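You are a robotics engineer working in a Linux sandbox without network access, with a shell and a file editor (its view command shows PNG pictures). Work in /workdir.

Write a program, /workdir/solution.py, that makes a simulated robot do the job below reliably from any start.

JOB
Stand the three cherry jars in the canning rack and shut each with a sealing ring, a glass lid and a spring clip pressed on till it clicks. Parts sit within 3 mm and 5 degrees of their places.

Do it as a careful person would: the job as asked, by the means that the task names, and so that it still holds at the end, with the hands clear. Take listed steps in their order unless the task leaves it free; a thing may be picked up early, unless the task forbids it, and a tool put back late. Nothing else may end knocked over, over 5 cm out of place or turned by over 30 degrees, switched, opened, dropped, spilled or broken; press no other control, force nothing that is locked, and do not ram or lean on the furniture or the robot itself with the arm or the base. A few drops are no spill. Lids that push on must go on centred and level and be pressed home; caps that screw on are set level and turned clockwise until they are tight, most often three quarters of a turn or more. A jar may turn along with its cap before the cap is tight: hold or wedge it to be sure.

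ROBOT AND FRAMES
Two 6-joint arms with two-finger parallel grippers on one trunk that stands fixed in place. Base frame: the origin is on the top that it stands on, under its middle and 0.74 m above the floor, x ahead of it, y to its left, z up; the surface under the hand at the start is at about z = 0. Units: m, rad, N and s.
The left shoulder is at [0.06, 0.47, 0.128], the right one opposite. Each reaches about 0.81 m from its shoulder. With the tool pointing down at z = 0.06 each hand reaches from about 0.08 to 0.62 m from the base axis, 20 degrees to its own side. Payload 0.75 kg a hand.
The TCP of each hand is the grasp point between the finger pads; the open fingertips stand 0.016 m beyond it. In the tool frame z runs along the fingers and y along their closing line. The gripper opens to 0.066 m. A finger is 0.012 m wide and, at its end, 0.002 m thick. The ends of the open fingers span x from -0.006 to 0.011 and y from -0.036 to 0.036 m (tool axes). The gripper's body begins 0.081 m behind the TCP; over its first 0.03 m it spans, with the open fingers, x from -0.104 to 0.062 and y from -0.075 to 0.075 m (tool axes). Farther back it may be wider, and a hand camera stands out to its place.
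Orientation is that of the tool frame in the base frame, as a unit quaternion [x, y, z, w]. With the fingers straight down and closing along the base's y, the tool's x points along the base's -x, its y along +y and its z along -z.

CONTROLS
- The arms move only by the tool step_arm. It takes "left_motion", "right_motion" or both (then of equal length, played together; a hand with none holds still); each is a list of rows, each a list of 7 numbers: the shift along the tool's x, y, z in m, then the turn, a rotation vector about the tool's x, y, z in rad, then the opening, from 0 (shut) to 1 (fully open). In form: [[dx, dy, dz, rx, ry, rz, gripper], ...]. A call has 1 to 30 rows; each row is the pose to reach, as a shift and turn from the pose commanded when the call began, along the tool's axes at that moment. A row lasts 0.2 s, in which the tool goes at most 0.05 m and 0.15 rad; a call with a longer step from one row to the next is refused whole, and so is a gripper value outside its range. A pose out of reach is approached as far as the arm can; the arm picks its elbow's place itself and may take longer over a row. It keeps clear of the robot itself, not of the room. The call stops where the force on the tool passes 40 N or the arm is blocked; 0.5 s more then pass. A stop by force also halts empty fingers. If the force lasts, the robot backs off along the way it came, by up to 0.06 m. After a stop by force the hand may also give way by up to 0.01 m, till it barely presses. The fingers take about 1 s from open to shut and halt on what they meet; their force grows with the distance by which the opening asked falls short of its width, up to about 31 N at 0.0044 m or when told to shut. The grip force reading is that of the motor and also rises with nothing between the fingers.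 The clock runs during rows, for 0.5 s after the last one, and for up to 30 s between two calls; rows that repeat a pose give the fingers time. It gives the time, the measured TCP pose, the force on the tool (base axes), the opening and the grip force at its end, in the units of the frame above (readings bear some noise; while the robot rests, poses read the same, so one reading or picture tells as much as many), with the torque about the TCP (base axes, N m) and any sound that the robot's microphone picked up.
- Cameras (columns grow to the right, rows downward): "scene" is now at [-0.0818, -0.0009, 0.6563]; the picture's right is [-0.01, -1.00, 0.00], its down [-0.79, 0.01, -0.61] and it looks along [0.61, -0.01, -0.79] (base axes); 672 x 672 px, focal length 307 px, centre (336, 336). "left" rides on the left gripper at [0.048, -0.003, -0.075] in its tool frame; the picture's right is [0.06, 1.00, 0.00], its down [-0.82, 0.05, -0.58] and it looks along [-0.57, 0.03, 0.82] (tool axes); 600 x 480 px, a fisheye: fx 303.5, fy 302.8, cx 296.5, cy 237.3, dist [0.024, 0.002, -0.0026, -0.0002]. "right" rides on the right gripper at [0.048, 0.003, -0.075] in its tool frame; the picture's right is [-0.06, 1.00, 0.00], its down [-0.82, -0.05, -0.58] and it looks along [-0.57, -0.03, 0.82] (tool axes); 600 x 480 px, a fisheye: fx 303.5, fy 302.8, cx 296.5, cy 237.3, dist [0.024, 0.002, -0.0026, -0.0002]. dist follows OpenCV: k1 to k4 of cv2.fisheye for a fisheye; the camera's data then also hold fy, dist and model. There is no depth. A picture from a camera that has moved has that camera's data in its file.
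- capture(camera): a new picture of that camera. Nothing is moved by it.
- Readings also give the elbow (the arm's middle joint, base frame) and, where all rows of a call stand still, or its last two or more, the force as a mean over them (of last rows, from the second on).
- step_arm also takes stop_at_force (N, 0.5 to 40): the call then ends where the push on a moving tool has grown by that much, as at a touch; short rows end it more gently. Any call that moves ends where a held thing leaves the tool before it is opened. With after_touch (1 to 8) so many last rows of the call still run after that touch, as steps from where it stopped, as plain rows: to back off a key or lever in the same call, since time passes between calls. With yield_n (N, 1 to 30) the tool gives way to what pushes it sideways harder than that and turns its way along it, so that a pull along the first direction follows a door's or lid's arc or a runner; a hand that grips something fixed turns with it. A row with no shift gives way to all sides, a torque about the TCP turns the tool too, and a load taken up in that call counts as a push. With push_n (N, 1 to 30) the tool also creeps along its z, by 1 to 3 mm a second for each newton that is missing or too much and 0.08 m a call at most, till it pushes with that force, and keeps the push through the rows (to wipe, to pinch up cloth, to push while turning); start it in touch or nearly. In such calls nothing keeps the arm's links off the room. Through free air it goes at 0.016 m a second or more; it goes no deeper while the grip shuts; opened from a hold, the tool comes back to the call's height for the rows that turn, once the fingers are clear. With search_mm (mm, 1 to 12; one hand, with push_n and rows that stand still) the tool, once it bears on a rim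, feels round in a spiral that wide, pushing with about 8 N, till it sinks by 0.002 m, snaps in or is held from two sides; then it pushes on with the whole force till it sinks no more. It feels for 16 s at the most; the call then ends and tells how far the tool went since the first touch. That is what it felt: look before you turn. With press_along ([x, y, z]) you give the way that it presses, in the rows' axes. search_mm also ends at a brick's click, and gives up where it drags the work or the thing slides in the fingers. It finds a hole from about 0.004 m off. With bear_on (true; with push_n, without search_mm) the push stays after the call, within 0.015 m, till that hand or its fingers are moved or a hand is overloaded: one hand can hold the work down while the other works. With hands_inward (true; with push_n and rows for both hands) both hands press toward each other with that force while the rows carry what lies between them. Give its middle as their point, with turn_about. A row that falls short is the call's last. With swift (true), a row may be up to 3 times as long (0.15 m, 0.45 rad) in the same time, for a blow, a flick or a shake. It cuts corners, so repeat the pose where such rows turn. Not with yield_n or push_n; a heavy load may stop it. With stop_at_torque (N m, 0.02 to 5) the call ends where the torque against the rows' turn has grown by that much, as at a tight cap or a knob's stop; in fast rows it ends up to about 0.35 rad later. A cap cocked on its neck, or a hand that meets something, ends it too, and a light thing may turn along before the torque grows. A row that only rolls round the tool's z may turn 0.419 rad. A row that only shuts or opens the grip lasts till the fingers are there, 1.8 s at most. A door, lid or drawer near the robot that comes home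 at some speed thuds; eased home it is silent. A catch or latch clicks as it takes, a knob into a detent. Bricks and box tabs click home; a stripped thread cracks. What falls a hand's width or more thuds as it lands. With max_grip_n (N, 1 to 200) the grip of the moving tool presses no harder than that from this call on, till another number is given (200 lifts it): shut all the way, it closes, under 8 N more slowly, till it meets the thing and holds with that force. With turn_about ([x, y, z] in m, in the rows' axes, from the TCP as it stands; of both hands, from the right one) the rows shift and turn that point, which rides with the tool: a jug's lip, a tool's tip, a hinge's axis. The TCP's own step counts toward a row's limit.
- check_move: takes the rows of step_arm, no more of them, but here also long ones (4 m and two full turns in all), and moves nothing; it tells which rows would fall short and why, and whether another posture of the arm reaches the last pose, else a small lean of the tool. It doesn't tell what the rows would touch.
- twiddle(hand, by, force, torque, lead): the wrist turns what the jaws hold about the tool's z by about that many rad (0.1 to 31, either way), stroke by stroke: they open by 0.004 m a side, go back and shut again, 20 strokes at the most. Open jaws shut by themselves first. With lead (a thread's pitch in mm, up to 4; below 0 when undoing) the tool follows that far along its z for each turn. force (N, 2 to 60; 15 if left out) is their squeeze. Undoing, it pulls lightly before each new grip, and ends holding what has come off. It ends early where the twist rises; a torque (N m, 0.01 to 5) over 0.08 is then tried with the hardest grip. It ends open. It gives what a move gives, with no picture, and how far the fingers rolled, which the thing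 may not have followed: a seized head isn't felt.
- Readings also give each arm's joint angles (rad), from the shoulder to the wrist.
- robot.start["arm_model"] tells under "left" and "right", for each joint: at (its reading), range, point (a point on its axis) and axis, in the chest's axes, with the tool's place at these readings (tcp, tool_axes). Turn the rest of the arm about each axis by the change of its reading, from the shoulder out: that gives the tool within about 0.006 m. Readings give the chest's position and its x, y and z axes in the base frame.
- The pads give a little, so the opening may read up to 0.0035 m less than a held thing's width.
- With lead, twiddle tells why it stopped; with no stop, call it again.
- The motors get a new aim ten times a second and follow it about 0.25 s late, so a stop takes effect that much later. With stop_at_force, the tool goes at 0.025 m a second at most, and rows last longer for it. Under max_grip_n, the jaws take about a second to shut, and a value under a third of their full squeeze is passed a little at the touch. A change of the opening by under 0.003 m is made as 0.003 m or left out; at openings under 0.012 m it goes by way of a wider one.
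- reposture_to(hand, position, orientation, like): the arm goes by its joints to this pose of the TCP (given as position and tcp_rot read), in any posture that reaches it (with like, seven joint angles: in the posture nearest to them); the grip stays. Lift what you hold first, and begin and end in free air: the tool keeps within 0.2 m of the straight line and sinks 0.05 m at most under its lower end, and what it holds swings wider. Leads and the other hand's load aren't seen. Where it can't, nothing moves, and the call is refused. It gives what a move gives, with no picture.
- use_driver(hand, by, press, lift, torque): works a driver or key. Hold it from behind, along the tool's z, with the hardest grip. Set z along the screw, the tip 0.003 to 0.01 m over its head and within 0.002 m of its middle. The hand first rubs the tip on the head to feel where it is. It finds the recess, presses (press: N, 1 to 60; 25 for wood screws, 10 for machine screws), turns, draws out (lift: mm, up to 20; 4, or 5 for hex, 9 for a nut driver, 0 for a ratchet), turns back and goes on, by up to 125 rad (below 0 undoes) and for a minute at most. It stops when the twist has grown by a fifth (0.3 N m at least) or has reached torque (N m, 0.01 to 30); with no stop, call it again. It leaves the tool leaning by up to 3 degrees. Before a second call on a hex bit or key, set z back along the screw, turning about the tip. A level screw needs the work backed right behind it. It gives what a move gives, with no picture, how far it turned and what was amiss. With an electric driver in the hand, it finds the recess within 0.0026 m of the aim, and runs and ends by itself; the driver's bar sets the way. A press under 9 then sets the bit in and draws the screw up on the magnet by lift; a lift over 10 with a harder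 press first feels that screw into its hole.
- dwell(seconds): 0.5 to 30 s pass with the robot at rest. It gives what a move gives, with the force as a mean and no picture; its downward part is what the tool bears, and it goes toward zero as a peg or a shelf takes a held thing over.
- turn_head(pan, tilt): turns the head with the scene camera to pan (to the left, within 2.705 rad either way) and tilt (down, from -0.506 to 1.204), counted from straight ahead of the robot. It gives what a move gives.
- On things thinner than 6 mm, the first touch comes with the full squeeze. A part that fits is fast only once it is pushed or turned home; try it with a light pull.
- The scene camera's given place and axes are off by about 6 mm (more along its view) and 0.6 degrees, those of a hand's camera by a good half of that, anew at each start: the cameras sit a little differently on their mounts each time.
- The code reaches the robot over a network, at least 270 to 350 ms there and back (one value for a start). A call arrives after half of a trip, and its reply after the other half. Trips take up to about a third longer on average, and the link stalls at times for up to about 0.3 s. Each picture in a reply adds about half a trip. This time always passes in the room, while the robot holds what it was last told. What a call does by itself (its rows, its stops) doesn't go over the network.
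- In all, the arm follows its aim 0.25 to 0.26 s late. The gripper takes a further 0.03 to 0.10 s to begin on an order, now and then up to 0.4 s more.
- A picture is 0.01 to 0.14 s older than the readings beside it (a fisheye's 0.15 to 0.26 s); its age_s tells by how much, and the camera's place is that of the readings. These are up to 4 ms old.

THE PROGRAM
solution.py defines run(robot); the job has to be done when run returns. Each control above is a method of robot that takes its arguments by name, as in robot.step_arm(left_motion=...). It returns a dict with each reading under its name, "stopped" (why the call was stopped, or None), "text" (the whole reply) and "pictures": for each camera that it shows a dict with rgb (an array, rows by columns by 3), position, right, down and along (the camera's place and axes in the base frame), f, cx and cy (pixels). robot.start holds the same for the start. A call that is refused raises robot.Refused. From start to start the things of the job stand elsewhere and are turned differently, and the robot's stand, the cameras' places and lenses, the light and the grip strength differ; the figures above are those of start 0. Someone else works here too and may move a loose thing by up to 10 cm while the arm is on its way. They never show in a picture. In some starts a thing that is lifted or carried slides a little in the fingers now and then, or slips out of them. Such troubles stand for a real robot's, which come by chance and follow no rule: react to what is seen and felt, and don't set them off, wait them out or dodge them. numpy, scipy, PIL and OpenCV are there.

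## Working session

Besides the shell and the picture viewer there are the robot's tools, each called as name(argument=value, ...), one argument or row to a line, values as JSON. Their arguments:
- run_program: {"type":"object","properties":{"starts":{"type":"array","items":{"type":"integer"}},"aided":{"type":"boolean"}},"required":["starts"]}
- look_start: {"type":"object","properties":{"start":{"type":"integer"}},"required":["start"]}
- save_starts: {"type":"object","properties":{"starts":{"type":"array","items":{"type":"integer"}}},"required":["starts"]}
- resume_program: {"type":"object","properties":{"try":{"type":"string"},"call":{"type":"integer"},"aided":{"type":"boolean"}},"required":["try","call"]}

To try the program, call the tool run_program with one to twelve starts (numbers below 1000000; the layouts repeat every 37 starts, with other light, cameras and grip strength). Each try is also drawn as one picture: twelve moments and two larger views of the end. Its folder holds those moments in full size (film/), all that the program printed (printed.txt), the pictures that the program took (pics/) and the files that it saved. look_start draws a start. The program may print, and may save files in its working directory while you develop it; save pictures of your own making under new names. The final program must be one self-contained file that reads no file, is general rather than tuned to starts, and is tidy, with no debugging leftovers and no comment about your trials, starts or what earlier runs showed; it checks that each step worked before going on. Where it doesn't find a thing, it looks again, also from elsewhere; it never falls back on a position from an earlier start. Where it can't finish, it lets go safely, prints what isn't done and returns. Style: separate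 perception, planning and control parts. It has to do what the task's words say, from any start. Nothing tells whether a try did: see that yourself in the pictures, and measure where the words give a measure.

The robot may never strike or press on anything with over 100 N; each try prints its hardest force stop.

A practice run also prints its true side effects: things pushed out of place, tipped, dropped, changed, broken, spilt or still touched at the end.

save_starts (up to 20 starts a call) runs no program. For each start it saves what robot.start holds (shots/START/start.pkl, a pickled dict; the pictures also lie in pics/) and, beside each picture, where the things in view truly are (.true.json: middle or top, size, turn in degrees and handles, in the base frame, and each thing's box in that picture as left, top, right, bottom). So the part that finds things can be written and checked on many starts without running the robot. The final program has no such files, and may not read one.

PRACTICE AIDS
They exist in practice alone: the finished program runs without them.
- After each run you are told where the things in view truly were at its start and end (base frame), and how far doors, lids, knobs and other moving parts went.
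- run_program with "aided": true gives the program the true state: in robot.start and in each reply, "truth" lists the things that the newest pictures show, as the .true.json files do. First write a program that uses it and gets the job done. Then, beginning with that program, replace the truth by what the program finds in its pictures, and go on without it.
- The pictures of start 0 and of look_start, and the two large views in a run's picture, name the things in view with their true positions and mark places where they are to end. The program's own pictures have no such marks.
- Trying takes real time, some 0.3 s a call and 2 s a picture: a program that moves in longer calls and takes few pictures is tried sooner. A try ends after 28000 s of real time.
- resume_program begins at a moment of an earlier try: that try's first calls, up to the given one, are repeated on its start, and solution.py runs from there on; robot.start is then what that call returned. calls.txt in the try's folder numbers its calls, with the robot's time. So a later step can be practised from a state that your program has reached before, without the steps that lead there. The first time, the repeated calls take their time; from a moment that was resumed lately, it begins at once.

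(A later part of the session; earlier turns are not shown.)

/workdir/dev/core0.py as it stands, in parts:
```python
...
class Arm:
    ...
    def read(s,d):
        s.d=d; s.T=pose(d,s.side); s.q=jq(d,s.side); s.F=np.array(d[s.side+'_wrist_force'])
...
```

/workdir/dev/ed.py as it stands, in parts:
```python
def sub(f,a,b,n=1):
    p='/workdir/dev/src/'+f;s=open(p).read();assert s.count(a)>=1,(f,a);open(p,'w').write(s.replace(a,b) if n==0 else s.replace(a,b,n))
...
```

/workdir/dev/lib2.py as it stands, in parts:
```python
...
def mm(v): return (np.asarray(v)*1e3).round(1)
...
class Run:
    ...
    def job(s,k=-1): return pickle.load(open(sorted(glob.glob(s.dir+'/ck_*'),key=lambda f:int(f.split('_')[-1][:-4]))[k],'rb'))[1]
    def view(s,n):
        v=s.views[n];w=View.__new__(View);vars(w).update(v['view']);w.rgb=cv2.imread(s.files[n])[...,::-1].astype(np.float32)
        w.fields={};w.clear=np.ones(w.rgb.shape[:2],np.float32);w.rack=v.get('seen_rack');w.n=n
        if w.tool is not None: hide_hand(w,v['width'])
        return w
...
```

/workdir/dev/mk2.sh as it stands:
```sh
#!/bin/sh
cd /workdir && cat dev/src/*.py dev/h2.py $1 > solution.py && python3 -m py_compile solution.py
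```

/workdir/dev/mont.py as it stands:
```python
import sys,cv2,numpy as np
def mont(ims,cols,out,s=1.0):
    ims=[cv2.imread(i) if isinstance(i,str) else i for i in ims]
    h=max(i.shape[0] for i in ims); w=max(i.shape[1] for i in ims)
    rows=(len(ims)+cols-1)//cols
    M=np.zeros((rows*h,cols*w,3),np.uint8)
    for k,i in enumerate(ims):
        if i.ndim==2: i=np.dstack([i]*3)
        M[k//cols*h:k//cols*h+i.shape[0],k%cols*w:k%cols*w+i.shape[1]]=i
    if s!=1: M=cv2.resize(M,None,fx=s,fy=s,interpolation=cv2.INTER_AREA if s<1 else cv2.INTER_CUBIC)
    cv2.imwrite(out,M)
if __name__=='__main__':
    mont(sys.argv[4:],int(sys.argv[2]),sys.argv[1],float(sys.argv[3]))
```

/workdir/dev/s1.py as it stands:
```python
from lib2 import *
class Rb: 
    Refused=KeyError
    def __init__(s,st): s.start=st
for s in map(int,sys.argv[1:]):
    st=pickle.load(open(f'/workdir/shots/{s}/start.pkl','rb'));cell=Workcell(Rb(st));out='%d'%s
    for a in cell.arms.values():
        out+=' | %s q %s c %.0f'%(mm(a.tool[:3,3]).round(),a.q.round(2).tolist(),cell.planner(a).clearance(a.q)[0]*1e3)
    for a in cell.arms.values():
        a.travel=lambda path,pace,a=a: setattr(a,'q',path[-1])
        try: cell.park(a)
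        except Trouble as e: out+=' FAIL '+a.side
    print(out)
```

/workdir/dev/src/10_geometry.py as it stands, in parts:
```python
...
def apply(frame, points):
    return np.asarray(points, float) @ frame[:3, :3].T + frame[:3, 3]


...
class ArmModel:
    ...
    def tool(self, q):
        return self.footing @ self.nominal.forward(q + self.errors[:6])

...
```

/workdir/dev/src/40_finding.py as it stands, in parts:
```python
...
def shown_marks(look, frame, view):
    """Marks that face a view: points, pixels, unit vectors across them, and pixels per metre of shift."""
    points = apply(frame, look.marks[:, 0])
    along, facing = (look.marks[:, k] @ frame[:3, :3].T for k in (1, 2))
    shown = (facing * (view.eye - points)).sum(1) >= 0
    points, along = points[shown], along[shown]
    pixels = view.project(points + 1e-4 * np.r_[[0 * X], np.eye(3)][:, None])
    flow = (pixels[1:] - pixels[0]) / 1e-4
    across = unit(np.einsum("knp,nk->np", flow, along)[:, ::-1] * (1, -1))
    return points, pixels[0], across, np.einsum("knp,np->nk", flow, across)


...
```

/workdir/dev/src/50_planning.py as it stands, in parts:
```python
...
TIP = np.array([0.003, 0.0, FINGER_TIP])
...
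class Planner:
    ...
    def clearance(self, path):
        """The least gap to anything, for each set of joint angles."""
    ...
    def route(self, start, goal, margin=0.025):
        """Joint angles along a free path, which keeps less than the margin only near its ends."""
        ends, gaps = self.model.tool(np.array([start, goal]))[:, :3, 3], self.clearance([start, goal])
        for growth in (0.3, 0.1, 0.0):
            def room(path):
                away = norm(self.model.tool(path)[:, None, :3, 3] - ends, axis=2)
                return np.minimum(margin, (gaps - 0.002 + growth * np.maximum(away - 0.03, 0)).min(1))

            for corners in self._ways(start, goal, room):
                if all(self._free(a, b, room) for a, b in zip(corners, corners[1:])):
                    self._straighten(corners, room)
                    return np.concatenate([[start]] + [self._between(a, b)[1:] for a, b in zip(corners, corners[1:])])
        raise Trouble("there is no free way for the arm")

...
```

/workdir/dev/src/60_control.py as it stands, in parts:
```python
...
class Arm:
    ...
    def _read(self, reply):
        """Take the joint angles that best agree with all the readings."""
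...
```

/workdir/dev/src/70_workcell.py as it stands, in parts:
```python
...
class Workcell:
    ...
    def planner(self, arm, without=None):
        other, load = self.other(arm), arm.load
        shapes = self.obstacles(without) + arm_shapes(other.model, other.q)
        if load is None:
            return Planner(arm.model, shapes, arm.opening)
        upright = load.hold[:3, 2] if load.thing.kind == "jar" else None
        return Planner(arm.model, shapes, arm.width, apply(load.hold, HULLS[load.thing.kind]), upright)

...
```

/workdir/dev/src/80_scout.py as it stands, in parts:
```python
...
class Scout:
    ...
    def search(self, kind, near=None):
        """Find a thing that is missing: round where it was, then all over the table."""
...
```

```bash
cd /workdir && cat dev/ed.py && cat > /tmp/e.py <<'E'
exec(open('dev/ed.py').read())
sub('50_planning','''        ends, gaps = self.model.tool(np.array([start, goal]))[:, :3, 3], self.clearance([start, goal])
''','''        ends, gaps = self.model.tool(np.array([start, goal]))[:, :3, 3], self.clearance([start, goal])
        self.low, self.high = np.minimum(self.low, start), np.maximum(self.high, start)
''')
sub('40_finding','''    shown = (facing * (view.eye - points)).sum(1) >= 0
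''','''    towards = (facing * (view.eye - points)).sum(1)
    shown = towards >= min(0.0, np.median(towards))
''')
E
python3 /tmp/e.py && dev/mk2.sh && cd dev && python3 s1.py $(seq 0 36) | cut -c1-200 | awk '/FAIL/'
```

```text
def sub(f,a,b,n=1):
    p='/workdir/dev/src/'+f;s=open(p).read();assert s.count(a)>=1,(f,a);open(p,'w').write(s.replace(a,b) if n==0 else s.replace(a,b,n))
def between(f,a,b,new):
    p='/workdir/dev/src/'+f;s=open(p).read();i=s.index(a);j=s.index(b,i) if b else len(s);open(p,'w').write(s[:i]+new+s[j:])Traceback (most recent call last):
  File "/tmp/e.py", line 2, in <module>
    sub('50_planning','''        ends, gaps = self.model.tool(np.array([start, goal]))[:, :3, 3], self.clearance([start, goal])
    ~~~^^^^^^^^^^^^^^^^^^^^^^^^^^^^^^^^^^^^^^^^^^^^^^^^^^^^^^^^^^^^^^^^^^^^^^^^^^^^^^^^^^^^^^^^^^^^^^^^^^^^^^^^^^^^^^^^^^^^^^^^
    ''','''        ends, gaps = self.model.tool(np.array([start, goal]))[:, :3, 3], self.clearance([start, goal])
    ^^^^^^^^^^^^^^^^^^^^^^^^^^^^^^^^^^^^^^^^^^^^^^^^^^^^^^^^^^^^^^^^^^^^^^^^^^^^^^^^^^^^^^^^^^^^^^^^^^^^^^^^^^^^^
            self.low, self.high = np.minimum(self.low, start), np.maximum(self.high, start)
            ^^^^^^^^^^^^^^^^^^^^^^^^^^^^^^^^^^^^^^^^^^^^^^^^^^^^^^^^^^^^^^^^^^^^^^^^^^^^^^^
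    ''')
    ^^^^
  File "<string>", line 2, in sub
FileNotFoundError: [Errno 2] No such file or directory: '/workdir/dev/src/50_planning'
```

```bash
cd /workdir && sed -i "s#'/workdir/dev/src/'+f;#'/workdir/dev/src/'+f.removesuffix('.py')+'.py';#" dev/ed.py && python3 /tmp/e.py && dev/mk2.sh && cd dev && python3 s1.py $(seq 0 36) | cut -c1-200 | awk '/FAIL/'
```

```text
(no output)
```

run_program(
  starts=[5,38,39,40,41,43,44,45,46,48,49,50],
  aided=true,
)

```text
start 5: the program ran to its end; ended at 1711 s after 890 calls; force stops 0; side effects: none; picture: runs/032_start5/film.png
truly, at the start (base frame, m): canning rack middle [0.388, -0.098, 0.023], turned 165.0 degrees; open cherry jar middle [0.13, -0.026, 0.042], turned -78.0 degrees; sealing ring middle [0.278, -0.305, 0.022], turned -90.0 degrees; glass lid middle [0.479, -0.356, 0.01], turned 168.0 degrees; open cherry jar middle [0.165, 0.124, 0.042], turned 170.0 degrees; sealing ring middle [0.278, -0.395, 0.022], turned -90.0 degrees; glass lid middle [0.434, -0.45, 0.016], turned -15.0 degrees; open cherry jar middle [0.147, 0.296, 0.042], turned 7.0 degrees; sealing ring middle [0.278, -0.485, 0.022], turned -90.0 degrees; glass lid middle [0.125, -0.275, 0.01], turned 14.0 degrees; spring clip middle [0.294, 0.08, 0.007], turned 41.0 degrees; spring clip middle [0.384, 0.24, 0.013], turned -146.0 degrees; spring clip middle [0.383, 0.319, 0.011], turned 72.0 degrees; ring board middle [0.323, -0.395, 0.011], turned -90.0 degrees; clip board middle [0.422, 0.209, 0.019], turned -102.0 degrees; leaflet middle [0.659, -0.103, 0.133], turned -91.0 degrees
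truly, at the end (base frame, m): canning rack middle [0.388, -0.098, 0.023], turned 165.0 degrees; open cherry jar middle [0.448, -0.081, 0.052], turned -102.0 degrees; sealing ring middle [0.4, -0.046, 0.021], turned 147.0 degrees; glass lid middle [0.343, -0.054, 0.096], turned -160.0 degrees; open cherry jar middle [0.372, -0.158, 0.052], turned 144.0 degrees; sealing ring middle [0.348, -0.056, 0.094], turned -110.0 degrees; glass lid middle [0.434, -0.452, 0.015], turned -13.0 degrees; open cherry jar middle [0.344, -0.055, 0.052], turned -72.0 degrees; sealing ring middle [0.455, -0.109, 0.062], turned -173.0 degrees; glass lid middle [0.125, -0.275, 0.01], turned 14.0 degrees; spring clip middle [0.344, -0.055, 0.099], turned 61.0 degrees; spring clip middle [0.384, 0.24, 0.013], turned -146.0 degrees; spring clip middle [0.383, 0.319, 0.011], turned 72.0 degrees; ring board middle [0.321, -0.399, 0.011], turned -90.0 degrees
jar for cup 1: the left arm was stopped: stopped in row 9 (left hand): the held thing left the tool; the commanded pose is now the measured one
ring for cup 3: the fingers did not close on it as they should
ring for cup 3: it was not where it had been seen
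ring for cup 3: the fingers did not close on it as they should
ring for cup 2: the fingers did not close on it as they should
ring for cup 2: the fingers did not close on it as they should
ring for cup 2: no ring is to be found
ring for cup 2: there is no way to get it to its seat
ring for cup 2: there is no way to get it to its seat
ring for cup 2: there is no way to get it to its seat
ring for cup 2: there is no way to get it to its seat
ring for cup 2: there is no way to get it to its seat
Not done: no ring on cup 2; no lid on cup 2; no clip on cup 2; no ring on cup 3; no lid on cup 3; no clip on cup 3

start 38: the program ran to its end; ended at 1563 s after 711 calls; force stops 0; side effects: none; picture: runs/032_start38/film.png
truly, at the start (base frame, m): canning rack middle [0.328, 0.079, 0.023], turned -94.0 degrees; open cherry jar middle [0.184, 0.277, 0.042], turned -165.0 degrees; sealing ring middle [0.278, -0.105, 0.022], turned -90.0 degrees; glass lid middle [0.456, -0.19, 0.01], turned -171.0 degrees; open cherry jar middle [0.267, 0.413, 0.042], turned -143.0 degrees; sealing ring middle [0.278, -0.195, 0.022], turned -90.0 degrees; glass lid middle [0.571, -0.279, 0.01], turned -151.0 degrees; open cherry jar middle [0.27, 0.543, 0.042], turned -30.0 degrees; sealing ring middle [0.278, -0.285, 0.022], turned -90.0 degrees; glass lid middle [0.305, -0.405, 0.01], turned -20.0 degrees; spring clip middle [0.441, 0.262, 0.007], turned -115.0 degrees; spring clip middle [0.49, 0.49, 0.007], turned -89.0 degrees; spring clip middle [0.395, 0.538, 0.012], turned -40.0 degrees; ring board middle [0.323, -0.195, 0.011], turned -90.0 degrees; leaflet middle [0.615, 0.155, 0.133], turned -90.0 degrees; clip board middle [0.376, 0.38, 0.019],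 turned -90.0 degrees
truly, at the end (base frame, m): canning rack middle [0.328, 0.079, 0.023], turned -94.0 degrees; open cherry jar middle [0.294, 0.028, 0.052], turned -154.0 degrees; sealing ring middle [0.39, 0.07, 0.094], turned 173.0 degrees; glass lid middle [0.3, 0.134, 0.096], turned 111.0 degrees; open cherry jar middle [0.301, 0.134, 0.052], turned -164.0 degrees; sealing ring middle [0.297, 0.131, 0.094], turned 131.0 degrees; glass lid middle [0.39, 0.075, 0.096], turned 161.0 degrees; open cherry jar middle [0.39, 0.075, 0.052], turned 118.0 degrees; sealing ring middle [0.298, 0.03, 0.094], turned -64.0 degrees; glass lid middle [0.293, 0.028, 0.096], turned 156.0 degrees; spring clip middle [0.294, 0.028, 0.099], turned 115.0 degrees; spring clip middle [0.493, 0.493, 0.007], turned -85.0 degrees; spring clip middle [0.39, 0.075, 0.099], turned 175.0 degrees; clip board middle [0.376, 0.38, 0.019], turned -90.0 degrees; canning pot middle [0.638, 0.545, 0.085], turned -93.0 degrees
jar for cup 3: it was not where it had been seen
clip for cup 1: the fingers don't get down round it
clip for cup 1: the fingers don't get down round it
clip for cup 1: the fingers don't get down round it
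clip for cup 1: the fingers don't get down round it
clip for cup 1: the fingers don't get down round it
clip for cup 1: the fingers don't get down round it
clip for cup 1: there is no way to get it to its seat
clip for cup 1: there is no way to get it to its seat
Not done: no clip on cup 1

start 39: the program ran to its end; ended at 2012 s after 872 calls; force stops 1, the hardest at 40 N; side effects: none; picture: runs/032_start39/film.png
truly, at the start (base frame, m): canning rack middle [0.34, 0.097, 0.023], turned -93.0 degrees; open cherry jar middle [0.12, 0.116, 0.042], turned -9.0 degrees; sealing ring middle [0.278, -0.105, 0.022], turned -90.0 degrees; glass lid middle [0.144, -0.018, 0.01], turned -62.0 degrees; open cherry jar middle [0.27, 0.41, 0.042], turned 86.0 degrees; sealing ring middle [0.278, -0.195, 0.022], turned -90.0 degrees; glass lid middle [0.396, -0.259, 0.018], turned 36.0 degrees; open cherry jar middle [0.216, 0.547, 0.042], turned 162.0 degrees; sealing ring middle [0.278, -0.285, 0.022], turned -90.0 degrees; glass lid middle [0.484, -0.11, 0.01], turned -46.0 degrees; spring clip middle [0.315, 0.314, 0.007], turned -78.0 degrees; spring clip middle [0.436, 0.466, 0.015], turned 68.0 degrees; spring clip middle [0.484, 0.348, 0.007], turned -43.0 degrees; ring board middle [0.323, -0.195, 0.011], turned -90.0 degrees; clip board middle [0.406, 0.393, 0.019], turned -92.0 degrees; leaflet middle [0.641, -0.005, 0.133], turned -91.0 degrees
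truly, at the end (base frame, m): canning rack middle [0.34, 0.097, 0.023], turned -93.0 degrees; open cherry jar middle [0.306, 0.045, 0.052], turned 14.0 degrees; sealing ring middle [0.307, 0.148, 0.094], turned 135.0 degrees; glass lid middle [0.402, 0.093, 0.096], turned -139.0 degrees; open cherry jar middle [0.311, 0.152, 0.052], turned 40.0 degrees; sealing ring middle [0.402, 0.089, 0.094], turned 178.0 degrees; glass lid middle [0.311, 0.151, 0.096], turned -174.0 degrees; open cherry jar middle [0.402, 0.094, 0.052], turned 83.0 degrees; sealing ring middle [0.302, 0.043, 0.094], turned 114.0 degrees; glass lid middle [0.307, 0.046, 0.096], turned -98.0 degrees; spring clip middle [0.402, 0.094, 0.099], turned -3.0 degrees; spring clip middle [0.311, 0.152, 0.099], turned -47.0 degrees; spring clip middle [0.306, 0.045, 0.099], turned 116.0 degrees; clip board middle [0.406, 0.393, 0.019], turned -92.0 degrees; canning pot middle [0.628, 0.56, 0.085], turned -90.0 degrees
clip on cup 2: the left arm was stopped: stopped in row 3 (left hand): the force on the tool passed its limit at 40 N (the readings are from after the stop); the commanded pose is now the measured one
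clip for cup 2: it does not go down on to its seat
clip for cup 2: it does not go down on to its seat
clip for cup 2: it does not go down on to its seat
clip for cup 2: it does not go down on to its seat
clip for cup 2: it does not go down on to its seat
Not done: no clip on cup 2

start 40: the program ran to its end; ended at 2290 s after 1041 calls; force stops 0; side effects: none; picture: runs/032_start40/film.png
truly, at the start (base frame, m): canning rack middle [0.316, 0.011, 0.023], turned -83.0 degrees; open cherry jar middle [0.214, 0.238, 0.042], turned -93.0 degrees; sealing ring middle [0.357, -0.227, 0.022], turned -85.0 degrees; glass lid middle [0.468, -0.312, 0.018], turned -159.0 degrees; open cherry jar middle [0.487, 0.232, 0.042], turned 51.0 degrees; sealing ring middle [0.365, -0.317, 0.022], turned -85.0 degrees; glass lid middle [0.029, -0.102, 0.01], turned 0.0 degrees; open cherry jar middle [0.244, 0.441, 0.042], turned -171.0 degrees; sealing ring middle [0.372, -0.406, 0.022], turned -85.0 degrees; glass lid middle [0.455, -0.457, 0.014], turned 14.0 degrees; spring clip middle [0.308, 0.246, 0.007], turned 47.0 degrees; spring clip middle [0.402, 0.466, 0.007], turned -155.0 degrees; spring clip middle [0.418, 0.25, 0.015], turned -93.0 degrees; ring board middle [0.41, -0.313, 0.011], turned -85.0 degrees; clip board middle [0.386, 0.293, 0.019], turned -92.0 degrees; leaflet middle [0.661, 0.039, 0.133], turned -89.0 degrees
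truly, at the end (base frame, m): canning rack middle [0.316, 0.011, 0.023], turned -83.0 degrees; open cherry jar middle [0.377, 0.018, 0.052], turned -88.0 degrees; sealing ring middle [0.377, 0.014, 0.094], turned -177.0 degrees; glass lid middle [0.378, 0.017, 0.096], turned 0.0 degrees; open cherry jar middle [0.292, -0.046, 0.052], turned 13.0 degrees; sealing ring middle [0.296, -0.049, 0.094], turned -129.0 degrees; glass lid middle [0.292, -0.046, 0.096], turned -146.0 degrees; open cherry jar middle [0.279, 0.061, 0.052], turned 137.0 degrees; sealing ring middle [0.275, 0.06, 0.094], turned 111.0 degrees; glass lid middle [0.279, 0.061, 0.096], turned 174.0 degrees; spring clip middle [0.377, 0.018, 0.099], turned 6.0 degrees; spring clip middle [0.409, 0.097, 0.021], turned 26.0 degrees; spring clip middle [0.292, -0.046, 0.099], turned 52.0 degrees; ring board middle [0.41, -0.313, 0.011], turned -85.0 degrees; clip board middle [0.386, 0.293, 0.019], turned -92.0 degrees; canning pot middle [0.628, 0.46, 0.085], turned -90.0 degrees
clip for cup 3: the left arm was stopped: stopped in row 6 (left hand): the held thing left the tool; the commanded pose is now the measured one
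clip for cup 3: it was not where it had been seen
clip for cup 1: it was not where it had been seen
clip for cup 1: no clip is to be found
clip for cup 1: no clip is to be found
clip for cup 1: the left arm can't get to where it is needed
clip for cup 1: the left arm can't get to where it is needed
clip for cup 1: the left arm can't get to where it is needed
clip for cup 1: the left arm can't get to where it is needed
clip for cup 1: the left arm can't get to where it is needed
Not done: no clip on cup 1

start 41: the program ran to its end; ended at 2501 s after 1298 calls; force stops 0; side effects: none; picture: runs/032_start41/film.png
truly, at the start (base frame, m): canning rack middle [0.261, 0.035, 0.023], turned -97.0 degrees; open cherry jar middle [0.24, 0.218, 0.042], turned 146.0 degrees; sealing ring middle [0.228, -0.155, 0.022], turned -90.0 degrees; glass lid middle [0.117, -0.287, 0.01], turned -19.0 degrees; open cherry jar middle [0.075, 0.24, 0.042], turned -141.0 degrees; sealing ring middle [0.228, -0.245, 0.022], turned -90.0 degrees; glass lid middle [0.315, -0.299, 0.018], turned 58.0 degrees; open cherry jar middle [0.22, 0.462, 0.042], turned 49.0 degrees; sealing ring middle [0.228, -0.335, 0.022], turned -90.0 degrees; glass lid middle [0.232, -0.457, 0.01], turned 12.0 degrees; spring clip middle [0.429, 0.158, 0.007], turned 82.0 degrees; spring clip middle [0.345, 0.285, 0.015], turned -87.0 degrees; spring clip middle [0.396, 0.537, 0.011], turned 49.0 degrees; leaflet middle [0.597, 0.018, 0.133], turned -98.0 degrees; ring board middle [0.273, -0.245, 0.011], turned -90.0 degrees; clip board middle [0.364, 0.373, 0.019], turned -82.0 degrees
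truly, at the end (base frame, m): canning rack middle [0.261, 0.035, 0.023], turned -97.0 degrees; open cherry jar middle [0.223, -0.013, 0.052], turned 137.0 degrees; sealing ring middle [0.228, -0.156, 0.022], turned -90.0 degrees; glass lid middle [0.223, -0.014, 0.096], turned -132.0 degrees; open cherry jar middle [0.053, 0.275, 0.028], turned -147.0 degrees; sealing ring middle [0.323, 0.024, 0.094], turned -171.0 degrees; glass lid middle [0.322, 0.029, 0.096], turned 66.0 degrees; open cherry jar middle [0.322, 0.028, 0.052], turned 42.0 degrees; sealing ring middle [0.219, -0.015, 0.094], turned 112.0 degrees; glass lid middle [0.249, -0.078, 0.02], turned 88.0 degrees; spring clip middle [0.322, 0.028, 0.099], turned -5.0 degrees; spring clip middle [0.416, 0.159, 0.007], turned 142.0 degrees; spring clip middle [0.223, -0.013, 0.1], turned -65.0 degrees; clip board middle [0.364, 0.373, 0.019], turned -82.0 degrees; canning pot middle [0.578, 0.51, 0.085], turned -90.0 degrees; ring board middle [0.273, -0.246, 0.011], turned -90.0 degrees
jar for cup 1: the left arm was stopped: stopped in row 5 (left hand): the held thing left the tool; the commanded pose is now the measured one
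jar for cup 1: no jar is to be found
jar for cup 1: no jar is to be found
jar for cup 1: no jar is to be found
jar for cup 1: no jar is to be found
jar for cup 1: no jar is to be found
jar for cup 1: no jar is to be found
jar for cup 1: no jar is to be found
lid for cup 2: the right arm was stopped: stopped in row 22 (right hand): the held thing left the tool; the commanded pose is now the measured one
lid for cup 2: it was not where it had been seen
clip for cup 2: it has slipped out of the fingers
clip for cup 2: the left arm was stopped: stopped in row 5 (left hand): the held thing left the tool; the commanded pose is now the measured one
clip for cup 2: there is no way to get it to its seat
clip for cup 2: there is no way to get it to its seat
clip for cup 2: there is no way to get it to its seat
clip for cup 2: no clip is to be found
clip for cup 2: it does not go down on to its seat
Not done: no jar on cup 1; no ring on cup 1; no lid on cup 1; no clip on cup 1; no clip on cup 2

start 43: the program ran to its end; ended at 1467 s after 704 calls; force stops 0; side effects: none; picture: runs/032_start43/film.png
truly, at the start (base frame, m): canning rack middle [0.358, 0.012, 0.023], turned -96.0 degrees; open cherry jar middle [0.136, -0.031, 0.042], turned -99.0 degrees; sealing ring middle [0.365, -0.195, 0.022], turned -105.0 degrees; glass lid middle [0.435, -0.408, 0.018], turned 160.0 degrees; open cherry jar middle [0.223, 0.249, 0.042], turned -63.0 degrees; sealing ring middle [0.341, -0.282, 0.022], turned -105.0 degrees; glass lid middle [0.102, -0.311, 0.01], turned 90.0 degrees; open cherry jar middle [0.228, 0.453, 0.042], turned -131.0 degrees; sealing ring middle [0.317, -0.368, 0.022], turned -105.0 degrees; glass lid middle [0.148, -0.186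, 0.01], turned -72.0 degrees; spring clip middle [0.456, 0.422, 0.011], turned -33.0 degrees; spring clip middle [0.336, 0.272, 0.012], turned -42.0 degrees; spring clip middle [0.455, 0.347, 0.007], turned -105.0 degrees; ring board middle [0.385, -0.294, 0.011], turned -105.0 degrees; clip board middle [0.388, 0.295, 0.019], turned -90.0 degrees; leaflet middle [0.636, -0.083, 0.133], turned -90.0 degrees
truly, at the end (base frame, m): canning rack middle [0.358, 0.012, 0.023], turned -96.0 degrees; open cherry jar middle [0.419, 0.005, 0.052], turned -122.0 degrees; sealing ring middle [0.325, -0.041, 0.094], turned -122.0 degrees; glass lid middle [0.333, 0.07, 0.096], turned 91.0 degrees; open cherry jar middle [0.333, 0.069, 0.052], turned -55.0 degrees; sealing ring middle [0.329, 0.068, 0.094], turned 114.0 degrees; glass lid middle [0.32, -0.038, 0.096], turned -35.0 degrees; open cherry jar middle [0.32, -0.038, 0.052], turned 172.0 degrees; sealing ring middle [0.418, 0.0, 0.094], turned 173.0 degrees; glass lid middle [0.418, 0.005, 0.096], turned -177.0 degrees; spring clip middle [0.32, -0.038, 0.099], turned 54.0 degrees; spring clip middle [0.419, 0.005, 0.099], turned -6.0 degrees; spring clip middle [0.333, 0.069, 0.099], turned 114.0 degrees; clip board middle [0.388, 0.295, 0.019], turned -90.0 degrees; ring board middle [0.384, -0.294, 0.011], turned -105.0 degrees; canning pot middle [0.628, 0.46, 0.085], turned -90.0 degrees
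All three jars are in the rack and shut.

start 44: the program ran to its end; ended at 1471 s after 664 calls; force stops 0; side effects: none; picture: runs/032_start44/film.png
truly, at the start (base frame, m): canning rack middle [0.37, -0.015, 0.023], turned -94.0 degrees; open cherry jar middle [0.17, 0.063, 0.042], turned 59.0 degrees; sealing ring middle [0.278, -0.205, 0.022], turned -90.0 degrees; glass lid middle [0.575, -0.319, 0.01], turned 7.0 degrees; open cherry jar middle [0.137, 0.26, 0.042], turned 108.0 degrees; sealing ring middle [0.278, -0.295, 0.022], turned -90.0 degrees; glass lid middle [0.083, -0.104, 0.01], turned -51.0 degrees; open cherry jar middle [0.272, 0.445, 0.042], turned -125.0 degrees; sealing ring middle [0.278, -0.385, 0.022], turned -90.0 degrees; glass lid middle [0.355, -0.184, 0.018], turned 94.0 degrees; spring clip middle [0.419, 0.278, 0.014], turned 24.0 degrees; spring clip middle [0.411, 0.396, 0.015], turned -109.0 degrees; spring clip middle [0.48, 0.168, 0.007], turned -38.0 degrees; ring board middle [0.323, -0.295, 0.011], turned -90.0 degrees; clip board middle [0.375, 0.311, 0.019], turned -87.0 degrees; leaflet middle [0.641, -0.022, 0.133], turned -90.0 degrees
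truly, at the end (base frame, m): canning rack middle [0.37, -0.015, 0.023], turned -94.0 degrees; open cherry jar middle [0.342, 0.041, 0.052], turned 85.0 degrees; sealing ring middle [0.338, 0.039, 0.094], turned 115.0 degrees; glass lid middle [0.432, -0.019, 0.096], turned 14.0 degrees; open cherry jar middle [0.432, -0.019, 0.052], turned 136.0 degrees; sealing ring middle [0.331, -0.065, 0.094], turned 57.0 degrees; glass lid middle [0.342, 0.04, 0.096], turned -143.0 degrees; open cherry jar middle [0.335, -0.067, 0.052], turned 174.0 degrees; sealing ring middle [0.432, -0.024, 0.094], turned 175.0 degrees; glass lid middle [0.336, -0.067, 0.096], turned 61.0 degrees; spring clip middle [0.342, 0.041, 0.099], turned 117.0 degrees; spring clip middle [0.335, -0.067, 0.099], turned 57.0 degrees; spring clip middle [0.432, -0.019, 0.099], turned -3.0 degrees; clip board middle [0.375, 0.311, 0.019], turned -87.0 degrees; ring board middle [0.322, -0.295, 0.011], turned -90.0 degrees; canning pot middle [0.628, 0.46, 0.085], turned -90.0 degrees
ring for cup 2: the fingers did not close on it as they should
clip for cup 3: the left arm was stopped: stopped in row 7 (left hand): the held thing left the tool; the commanded pose is now the measured one
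clip for cup 2: the left arm was stopped: stopped in row 7 (left hand): the held thing left the tool; the commanded pose is now the measured one
All three jars are in the rack and shut.

start 45: the program ran to its end; ended at 1283 s after 586 calls; force stops 0; side effects: none; picture: runs/032_start45/film.png
truly, at the start (base frame, m): canning rack middle [0.406, -0.039, 0.023], turned -92.0 degrees; open cherry jar middle [0.105, 0.086, 0.042], turned -43.0 degrees; sealing ring middle [0.335, -0.264, 0.022], turned -102.0 degrees; glass lid middle [0.175, -0.22, 0.01], turned -77.0 degrees; open cherry jar middle [0.469, 0.13, 0.042], turned 4.0 degrees; sealing ring middle [0.316, -0.352, 0.022], turned -102.0 degrees; glass lid middle [0.419, -0.417, 0.018], turned 137.0 degrees; open cherry jar middle [0.097, 0.24, 0.042], turned 88.0 degrees; sealing ring middle [0.297, -0.44, 0.022], turned -102.0 degrees; glass lid middle [0.398, -0.514, 0.016], turned 62.0 degrees; spring clip middle [0.476, 0.236, 0.007], turned 122.0 degrees; spring clip middle [0.313, 0.296, 0.012], turned 48.0 degrees; spring clip middle [0.332, 0.224, 0.015], turned 98.0 degrees; ring board middle [0.36, -0.362, 0.011], turned -102.0 degrees; clip board middle [0.375, 0.256, 0.019], turned -87.0 degrees; leaflet middle [0.656, -0.066, 0.133], turned -92.0 degrees
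truly, at the end (base frame, m): canning rack middle [0.406, -0.039, 0.023], turned -92.0 degrees; open cherry jar middle [0.373, -0.091, 0.052], turned -75.0 degrees; sealing ring middle [0.467, -0.047, 0.094], turned 163.0 degrees; glass lid middle [0.377, 0.016, 0.096], turned 131.0 degrees; open cherry jar middle [0.468, -0.042, 0.052], turned -29.0 degrees; sealing ring middle [0.377, 0.011, 0.094], turned 177.0 degrees; glass lid middle [0.468, -0.042, 0.096], turned -91.0 degrees; open cherry jar middle [0.378, 0.016, 0.052], turned 117.0 degrees; sealing ring middle [0.378, -0.094, 0.094], turned -121.0 degrees; glass lid middle [0.373, -0.091, 0.096], turned 93.0 degrees; spring clip middle [0.378, 0.016, 0.099], turned -4.0 degrees; spring clip middle [0.468, -0.042, 0.099], turned 164.0 degrees; spring clip middle [0.373, -0.091, 0.099], turned 58.0 degrees; ring board middle [0.359, -0.362, 0.011], turned -102.0 degrees; clip board middle [0.375, 0.256, 0.019], turned -87.0 degrees
All three jars are in the rack and shut.

start 46: the program ran to its end; ended at 380 s after 162 calls; force stops 0; side effects: pj jar1 is still touched; picture: runs/032_start46/film.png
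truly, at the start (base frame, m): canning rack middle [0.319, -0.083, 0.023], turned -92.0 degrees; open cherry jar middle [0.294, 0.086, 0.042], turned 174.0 degrees; sealing ring middle [0.257, -0.282, 0.022], turned -91.0 degrees; glass lid middle [0.371, -0.247, 0.018], turned 177.0 degrees; open cherry jar middle [0.098, 0.258, 0.042], turned 176.0 degrees; sealing ring middle [0.255, -0.372, 0.022], turned -91.0 degrees; glass lid middle [0.155, -0.583, 0.01], turned 158.0 degrees; open cherry jar middle [0.137, -0.024, 0.042], turned -158.0 degrees; sealing ring middle [0.253, -0.462, 0.022], turned -91.0 degrees; glass lid middle [0.502, -0.322, 0.01], turned 87.0 degrees; spring clip middle [0.237, 0.192, 0.007], turned 64.0 degrees; spring clip middle [0.209, 0.351, 0.007], turned -21.0 degrees; spring clip middle [0.31, 0.231, 0.007], turned 90.0 degrees; clip board middle [0.388, 0.195, 0.019], turned -90.0 degrees; ring board middle [0.3, -0.373, 0.011], turned -91.0 degrees; leaflet middle [0.667, -0.127, 0.133], turned -89.0 degrees
truly, at the end (base frame, m): canning rack middle [0.319, -0.083, 0.023], turned -92.0 degrees; open cherry jar middle [0.386, -0.082, 0.09], turned 94.0 degrees; sealing ring middle [0.257, -0.282, 0.022], turned -91.0 degrees; glass lid middle [0.371, -0.247, 0.018], turned 177.0 degrees; open cherry jar middle [0.098, 0.258, 0.042], turned 176.0 degrees; sealing ring middle [0.255, -0.372, 0.022], turned -91.0 degrees; glass lid middle [0.155, -0.583, 0.01], turned 158.0 degrees; open cherry jar middle [0.286, -0.136, 0.052], turned 94.0 degrees; sealing ring middle [0.253, -0.462, 0.022], turned -91.0 degrees; glass lid middle [0.502, -0.322, 0.01], turned 87.0 degrees; spring clip middle [0.237, 0.192, 0.007], turned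 64.0 degrees; spring clip middle [0.209, 0.351, 0.007], turned -21.0 degrees; spring clip middle [0.31, 0.231, 0.007], turned 90.0 degrees; leaflet middle [0.667, -0.127, 0.133], turned -89.0 degrees; clip board middle [0.388, 0.195, 0.019], turned -90.0 degrees; ring board middle [0.3, -0.373, 0.011], turned -91.0 degrees
jar for cup 3: it has moved
jar for cup 3: there is no free way for the arm
jar for cup 3: there is no free way for the arm
jar for cup 3: there is no free way for the arm
jar for cup 3: there is no free way for the arm
jar for cup 3: there is no free way for the arm
jar for cup 3: there is no free way for the arm
jar for cup 3: there is no free way for the arm
jar for cup 1: there is no free way for the arm
jar for cup 1: there is no free way for the arm
jar for cup 1: there is no free way for the arm
jar for cup 1: there is no free way for the arm
jar for cup 1: there is no free way for the arm
jar for cup 1: there is no free way for the arm
jar for cup 1: there is no free way for the arm
jar for cup 1: there is no free way for the arm
ring for cup 2: there is no free way for the arm
ring for cup 2: there is no free way for the arm
ring for cup 2: there is no free way for the arm
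ring for cup 2: there is no free way for the arm
ring for cup 2: there is no free way for the arm
ring for cup 2: there is no free way for the arm
ring for cup 2: there is no free way for the arm
ring for cup 2: there is no free way for the arm
Gave up: there is no free way for the arm
Gave up: there is no free way for the arm
Not done: no jar on cup 1; no ring on cup 1; no lid on cup 1; no clip on cup 1; no ring on cup 2; no lid on cup 2; no clip on cup 2; no jar on cup 3; no ring on cup 3; no lid on cup 3; no clip on cup 3

start 48: the program ran to its end; ended at 404 s after 173 calls; force stops 0; side effects: pj jar3 is still touched; picture: runs/032_start48/film.png
truly, at the start (base frame, m): canning rack middle [0.349, -0.108, 0.023], turned -93.0 degrees; open cherry jar middle [0.124, 0.044, 0.042], turned -113.0 degrees; sealing ring middle [0.301, -0.361, 0.022], turned -83.0 degrees; glass lid middle [0.052, -0.262, 0.01], turned -18.0 degrees; open cherry jar middle [0.099, 0.175, 0.042], turned -122.0 degrees; sealing ring middle [0.313, -0.45, 0.022], turned -83.0 degrees; glass lid middle [0.472, -0.42, 0.014], turned 35.0 degrees; open cherry jar middle [0.12, 0.282, 0.042], turned -82.0 degrees; sealing ring middle [0.325, -0.539, 0.022], turned -83.0 degrees; glass lid middle [0.473, -0.528, 0.018], turned 9.0 degrees; spring clip middle [0.485, 0.129, 0.007], turned 100.0 degrees; spring clip middle [0.346, 0.295, 0.015], turned 91.0 degrees; spring clip middle [0.256, 0.207, 0.007], turned -117.0 degrees; canning pot middle [0.628, 0.36, 0.085], turned -90.0 degrees; clip board middle [0.38, 0.209, 0.019], turned -95.0 degrees; ring board middle [0.358, -0.444, 0.011], turned -83.0 degrees
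truly, at the end (base frame, m): canning rack middle [0.349, -0.108, 0.023], turned -93.0 degrees; open cherry jar middle [0.316, -0.16, 0.052], turned -175.0 degrees; sealing ring middle [0.301, -0.361, 0.022], turned -83.0 degrees; glass lid middle [0.052, -0.262, 0.01], turned -18.0 degrees; open cherry jar middle [0.099, 0.175, 0.042], turned -122.0 degrees; sealing ring middle [0.313, -0.45, 0.022], turned -83.0 degrees; glass lid middle [0.472, -0.42, 0.014], turned 35.0 degrees; open cherry jar middle [0.412, -0.111, 0.088], turned 6.0 degrees; sealing ring middle [0.325, -0.539, 0.022], turned -83.0 degrees; glass lid middle [0.473, -0.528, 0.018], turned 9.0 degrees; spring clip middle [0.346, 0.295, 0.015], turned 91.0 degrees; spring clip middle [0.256, 0.207, 0.007], turned -117.0 degrees; leaflet middle [0.65, -0.187, 0.133], turned -91.0 degrees; ring board middle [0.358, -0.444, 0.011], turned -83.0 degrees; clip board middle [0.38, 0.209, 0.019], turned -95.0 degrees
jar for cup 3: there is no free way for the arm
jar for cup 3: there is no free way for the arm
jar for cup 3: there is no free way for the arm
jar for cup 3: there is no free way for the arm
jar for cup 3: there is no free way for the arm
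jar for cup 3: there is no free way for the arm
jar for cup 3: there is no free way for the arm
jar for cup 3: there is no free way for the arm
jar for cup 1: there is no free way for the arm
jar for cup 1: there is no free way for the arm
jar for cup 1: there is no free way for the arm
jar for cup 1: there is no free way for the arm
jar for cup 1: there is no free way for the arm
jar for cup 1: there is no free way for the arm
jar for cup 1: there is no free way for the arm
jar for cup 1: there is no free way for the arm
ring for cup 2: there is no free way for the arm
ring for cup 2: there is no free way for the arm
ring for cup 2: there is no free way for the arm
ring for cup 2: there is no free way for the arm
ring for cup 2: there is no free way for the arm
ring for cup 2: there is no free way for the arm
ring for cup 2: there is no free way for the arm
ring for cup 2: there is no free way for the arm
Gave up: there is no free way for the arm
Gave up: there is no free way for the arm
Not done: no jar on cup 1; no ring on cup 1; no lid on cup 1; no clip on cup 1; no ring on cup 2; no lid on cup 2; no clip on cup 2; no jar on cup 3; no ring on cup 3; no lid on cup 3; no clip on cup 3

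start 49: the program ran to its end; ended at 1403 s after 650 calls; force stops 0; side effects: none; picture: runs/032_start49/film.png
truly, at the start (base frame, m): canning rack middle [0.308, 0.102, 0.023], turned -92.0 degrees; open cherry jar middle [0.212, 0.306, 0.042], turned 61.0 degrees; sealing ring middle [0.278, -0.105, 0.022], turned -90.0 degrees; glass lid middle [0.186, -0.342, 0.01], turned 145.0 degrees; open cherry jar middle [0.104, 0.277, 0.042], turned -69.0 degrees; sealing ring middle [0.278, -0.195, 0.022], turned -90.0 degrees; glass lid middle [0.106, -0.161, 0.01], turned 89.0 degrees; open cherry jar middle [0.163, 0.586, 0.042], turned -33.0 degrees; sealing ring middle [0.278, -0.285, 0.022], turned -90.0 degrees; glass lid middle [0.582, -0.272, 0.01], turned 150.0 degrees; spring clip middle [0.362, 0.576, 0.007], turned 175.0 degrees; spring clip middle [0.388, 0.525, 0.015], turned 133.0 degrees; spring clip middle [0.204, 0.481, 0.007], turned -132.0 degrees; ring board middle [0.323, -0.195, 0.011], turned -90.0 degrees; leaflet middle [0.593, 0.143, 0.133], turned -105.0 degrees; clip board middle [0.372, 0.403, 0.019], turned -95.0 degrees
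truly, at the end (base frame, m): canning rack middle [0.308, 0.102, 0.023], turned -92.0 degrees; open cherry jar middle [0.279, 0.157, 0.052], turned 43.0 degrees; sealing ring middle [0.369, 0.095, 0.094], turned 179.0 degrees; glass lid middle [0.278, 0.156, 0.096], turned -10.0 degrees; open cherry jar middle [0.274, 0.049, 0.052], turned -71.0 degrees; sealing ring middle [0.279, 0.152, 0.094], turned 178.0 degrees; glass lid middle [0.369, 0.099, 0.096], turned 118.0 degrees; open cherry jar middle [0.37, 0.099, 0.052], turned 117.0 degrees; sealing ring middle [0.275, 0.054, 0.094], turned -17.0 degrees; glass lid middle [0.274, 0.05, 0.096], turned 179.0 degrees; spring clip middle [0.37, 0.099, 0.099], turned -1.0 degrees; spring clip middle [0.279, 0.157, 0.099], turned 178.0 degrees; spring clip middle [0.274, 0.049, 0.099], turned -15.0 degrees; clip board middle [0.372, 0.403, 0.019], turned -95.0 degrees; canning pot middle [0.628, 0.56, 0.085], turned -90.0 degrees
jar for cup 1: it has moved
jar for cup 1: it was not where it had been seen
lid for cup 2: it was not where it had been seen
All three jars are in the rack and shut.

start 50: the program ran to its end; ended at 1273 s after 602 calls; force stops 0; side effects: none; picture: runs/032_start50/film.png
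truly, at the start (base frame, m): canning rack middle [0.395, -0.002, 0.023], turned -96.0 degrees; open cherry jar middle [0.169, 0.266, 0.042], turned 81.0 degrees; sealing ring middle [0.278, -0.205, 0.022], turned -90.0 degrees; glass lid middle [0.476, -0.184, 0.01], turned 33.0 degrees; open cherry jar middle [0.127, 0.038, 0.042], turned -18.0 degrees; sealing ring middle [0.278, -0.295, 0.022], turned -90.0 degrees; glass lid middle [0.129, -0.319, 0.01], turned 155.0 degrees; open cherry jar middle [0.235, 0.424, 0.042], turned 94.0 degrees; sealing ring middle [0.278, -0.385, 0.022], turned -90.0 degrees; glass lid middle [0.392, -0.419, 0.018], turned -135.0 degrees; spring clip middle [0.47, 0.259, 0.013], turned -171.0 degrees; spring clip middle [0.497, 0.192, 0.011], turned 25.0 degrees; spring clip middle [0.299, 0.212, 0.007], turned -135.0 degrees; ring board middle [0.323, -0.295, 0.011], turned -90.0 degrees; clip board middle [0.413, 0.287, 0.019], turned -83.0 degrees; leaflet middle [0.673, 0.015, 0.133], turned -89.0 degrees
truly, at the end (base frame, m): canning rack middle [0.395, -0.002, 0.023], turned -96.0 degrees; open cherry jar middle [0.358, -0.052, 0.052], turned -152.0 degrees; sealing ring middle [0.456, -0.012, 0.094], turned 175.0 degrees; glass lid middle [0.457, -0.008, 0.096], turned 57.0 degrees; open cherry jar middle [0.369, 0.055, 0.052], turned 14.0 degrees; sealing ring middle [0.365, 0.053, 0.094], turned 111.0 degrees; glass lid middle [0.357, -0.052, 0.096], turned 27.0 degrees; open cherry jar middle [0.457, -0.008, 0.052], turned 164.0 degrees; sealing ring middle [0.362, -0.056, 0.094], turned -127.0 degrees; glass lid middle [0.37, 0.055, 0.096], turned 22.0 degrees; spring clip middle [0.358, -0.052, 0.099], turned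 53.0 degrees; spring clip middle [0.369, 0.055, 0.099], turned 114.0 degrees; spring clip middle [0.457, -0.008, 0.099], turned -5.0 degrees; ring board middle [0.323, -0.295, 0.011], turned -90.0 degrees; clip board middle [0.413, 0.287, 0.019], turned -83.0 degrees; canning pot middle [0.628, 0.46, 0.085], turned -90.0 degrees
jar for cup 2: it has moved
All three jars are in the rack and shut.
```

```bash
cd /workdir/dev && cat > slips.py <<'E'
from lib2 import *
import os
for d in sorted(sum((glob.glob('/workdir/runs/%s*'%a) for a in sys.argv[1:]),[])):
    if not glob.glob(d+'/ck_*'): continue
    R=Run(d);cell=R.job().cell;keys=sorted(R.log)
    for i,n in enumerate(keys):
        _,k,kw,rep=R.log[n]
        if 'held thing left' in (rep.get('stopped') or ''):
            side='left' if 'left hand' in rep['stopped'] else 'right';arm=cell.arms[side];arm.heard=[]
            j=i
            while 'max_grip_n' not in R.log[keys[j]][2]: j-=1
            g=R.log[keys[j]];arm._read(g[3]);p0=apply(arm.tool,TIP)
            arm._read(rep);p1=apply(arm.tool,TIP)
            print(os.path.basename(d),n,'calls since grip',n-keys[j],'t %.1f'%(rep['clock']-g[3]['clock']),'F',g[2]['max_grip_n'],g[3][side+'_grasp_force'],'w',[round(R.log[keys[m]][3][side+'_gripper_width']*1e3,1) for m in range(j,i+1)],rep['stopped'][8:17],'/',len(kw[side+'_motion']),mm(p0).round(),mm(p1).round(),rep.get('heard'))
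E
python3 slips.py 031 032; cd ..; grep -h " held " runs/03[12]*/trace.txt | awk '{print}' | python3 -c "
import sys,re
import numpy as np
rows=[]
for l in sys.stdin:
    m=re.search(r'held (\S+) shift \[(.*?)\] rot \[(.*?)\].*err \[(.*?)\]',l)
    if m: rows.append([float(m[1])]+[float(x) for k in (2,3,4) for x in m[k].split()])
r=np.array(rows);print(len(r));np.set_printoptions(precision=1,suppress=True,linewidth=200)
print(r[(np.abs(r[:,1:4]).max(1)>4)|(np.abs(r[:,4:7]).max(1)>8)|(np.abs(r[:,7:]).max(1)>3.5)])"
```

```text
031_start15 524 calls since grip 2 t 8.9 F 10 7.6 w [21.4, 21.4, 0.0] in row 23 / 29 [124. 155.   4.] [332. 152. 205.] None
032_start40 452 calls since grip 3 t 12.3 F 10 9.0 w [21.2, 21.2, 21.2, 0.0] in row 6  / 9 [391. 478.   6.] [359.  32. 214.] thud
032_start41 209 calls since grip 2 t 5.0 F 200 33.7 w [54.0, 54.0, 0.0] in row 5  / 10 [ 77. 240.  54.] [125. 177. 122.] None
032_start41 895 calls since grip 2 t 8.3 F 18 15.5 w [54.7, 54.7, 24.5] in row 22 / 23 [ 235. -455.    9.] [238. -28. 120.] None
032_start41 1090 calls since grip 31 t 78.2 F 10 8.9 w [20.5, 20.5, 20.5, 20.5, 20.5, 20.5, 20.5, 20.5, 20.5, 20.5, 20.5, 20.5, 19.8, 19.1, 19.1, 18.7, 18.7, 18.7, 18.7, 18.7, 18.7, 18.7, 18.7, 18.7, 18.7, 18.7, 17.6, 0.0] in row 5  / 25 [427. 174.   5.] [206. -19. 143.] None
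032_start44 456 calls since grip 1 t 3.0 F 10 9.2 w [20.7, 0.7] in row 7  / 9 [194. 103.   5.] [194. 105.  40.] None
032_start44 545 calls since grip 1 t 2.7 F 10 9.7 w [21.8, 0.7] in row 7  / 9 [194. 101.   4.] [194. 102.  40.] None
032_start5 164 calls since grip 1 t 2.9 F 200 33.0 w [54.4, 0.0] in row 9  / 9 [150. 297.  54.] [150. 297.  95.] None
215
[[ 0.5 -3.2 -0.   2.3 -0.4 -2.  -0.3 -1.8 -0.8 -4.3]
 [ 0.5  0.6 -0.3 -1.2  0.2  0.7 -2.1 -2.6  3.6  2.6]
 [ 0.4  0.1 -0.1 -5.4 -0.4 -5.1 -0.3 -0.3 -0.8 -1.9]
 [ 0.6 -1.1 -0.   5.1  0.8 -2.9  1.6 -0.7 -0.7 -0.3]
 [ 0.2  1.9 -0.2 -3.6 -0.5 -1.1 -0.1 -2.   4.4  2.6]
 [ 0.4  0.7  0.5 -1.9  0.6 -2.9 -1.   1.4  3.8  1.2]
 [ 0.4  2.  -0.2 -4.1 -0.7  1.6  0.1  1.   1.2 -0.6]
 [ 0.2 -2.6 -0.2 -2.6  0.5  2.7 -0.1  5.1  0.7  1. ]
 [ 0.2  0.5  0.4 -2.1  0.8 -0.5  0.5 -1.9 -1.9 -8.5]]
```

```bash
cd /workdir
tail -n 32 runs/032_start46/trace.txt | cut -c1-150 | head -8;  sed -n '/jar cup 2/,$p' runs/032_start48/trace.txt | head -16 | cut -c1-150; cd dev; cat > t.py <<'E'
from lib2 import *
for r in ('032_start46','032_start48'):
    R=Run(r);J=R.job();cell=J.cell;n=max(R.log);print(r,{k:mm(f[:3,3]).round() for k,f in cell.world.furniture.items()})
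    for a in cell.arms.values():
        a.heard=[];a._read(R.log[n][3]);print(a.side,a.q.round(2).tolist(),mm(a.tool[:3,3]),cell.planner(a).clearance(a.q)*1e3)
E
python3 t.py
```

```text
 157  365s    rack l after_look [318.9 -80.5  -0.3] yaw 28.3
 157  365s    held 0.55 shift [-2.6  0.1  0.8] rot [-0.3 -0.1 -0.2] at [378. -83.  87.] tilt 0 err [-2.5 -0.8 -0.1] T(tilt 4 z [ 42. 131.])
 159  373s    trim [ 0.6  0.5 -0.7]
 161  378s    lower [ 6.9  6.4 18.9]
 162  380s TROUBLE there is no free way for the arm ['go', 'route']
 162  380s TROUBLE there is no free way for the arm ['go', 'route']
 162  380s TROUBLE there is no free way for the arm ['go', 'route']
 162  380s TROUBLE there is no free way for the arm ['go', 'route']
 144  338s ===== jar cup 2
 151  353s inspect jar l 2 0.55 at [126. 285.  42.] tilt 0 err [-1.2  0.3  0.5] T(tilt 0 z [ 0. 85.])
 151  353s move left any final cost 0.37 lean 39/39
 157  367s    trim [-0.1  0.   0.1]
 158  370s    lower [-0.6  0.2 -0.6]
 159  372s    shut w 54.2
 160  374s picked w 54.2 hold [-0.   0.  -0.7]
 163  381s    rack l after_look none
 163  381s FIND RACK
 166  386s    rack r after_look [ 355.4 -104.8   -0.2] yaw 27.5
 166  386s    held 0.39 shift [ 1.5 -0.1  0.3] rot [0.3 3.9 0.4] at [ 418. -107.   88.] tilt 4 err [-1.1  1.7 -0.7] T(tilt 1 z [ 46. 132.])
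 169  394s    trim [ 0.8 -0.2 -3. ]
 172  401s    lower [ 1.5 -6.  16.4]
 173  404s TROUBLE there is no free way for the arm ['go', 'route']
 173  404s TROUBLE there is no free way for the arm ['go', 'route']
 173  404s TROUBLE there is no free way for the arm ['go', 'route']
032_start46 {'rack': array([319., -80.,  -0.]), 'ring board': array([ 303., -370.,    0.]), 'clip board': array([386., 198.,   0.]), 'pot': array([628., 367.,   0.]), 'leaflet': array([ 565., -118.,    0.])}
left [0.52, -0.44, 1.83, -0.04, 1.73, 0.05] [251.  575.3 279.7] [154.2]
right [0.98, 0.29, 1.63, -0.35, 0.89, -2.2] [376.1 -82.5 116.8] [14.7]
032_start48 {'rack': array([ 355., -105.,   -0.]), 'ring board': array([ 367., -443.,    0.]), 'clip board': array([385., 212.,   0.]), 'pot': array([635., 363.,   0.]), 'leaflet': array([ 566., -175.,    0.])}
left [-0.97, 0.66, 1.2, -0.25, 0.46, 0.13] [412.7 -97.6 112.3] [11.3]
right [-0.51, -0.45, 1.83, -0.02, 1.82, -0.03] [ 248.8 -576.1  281.1] [153.8]
```

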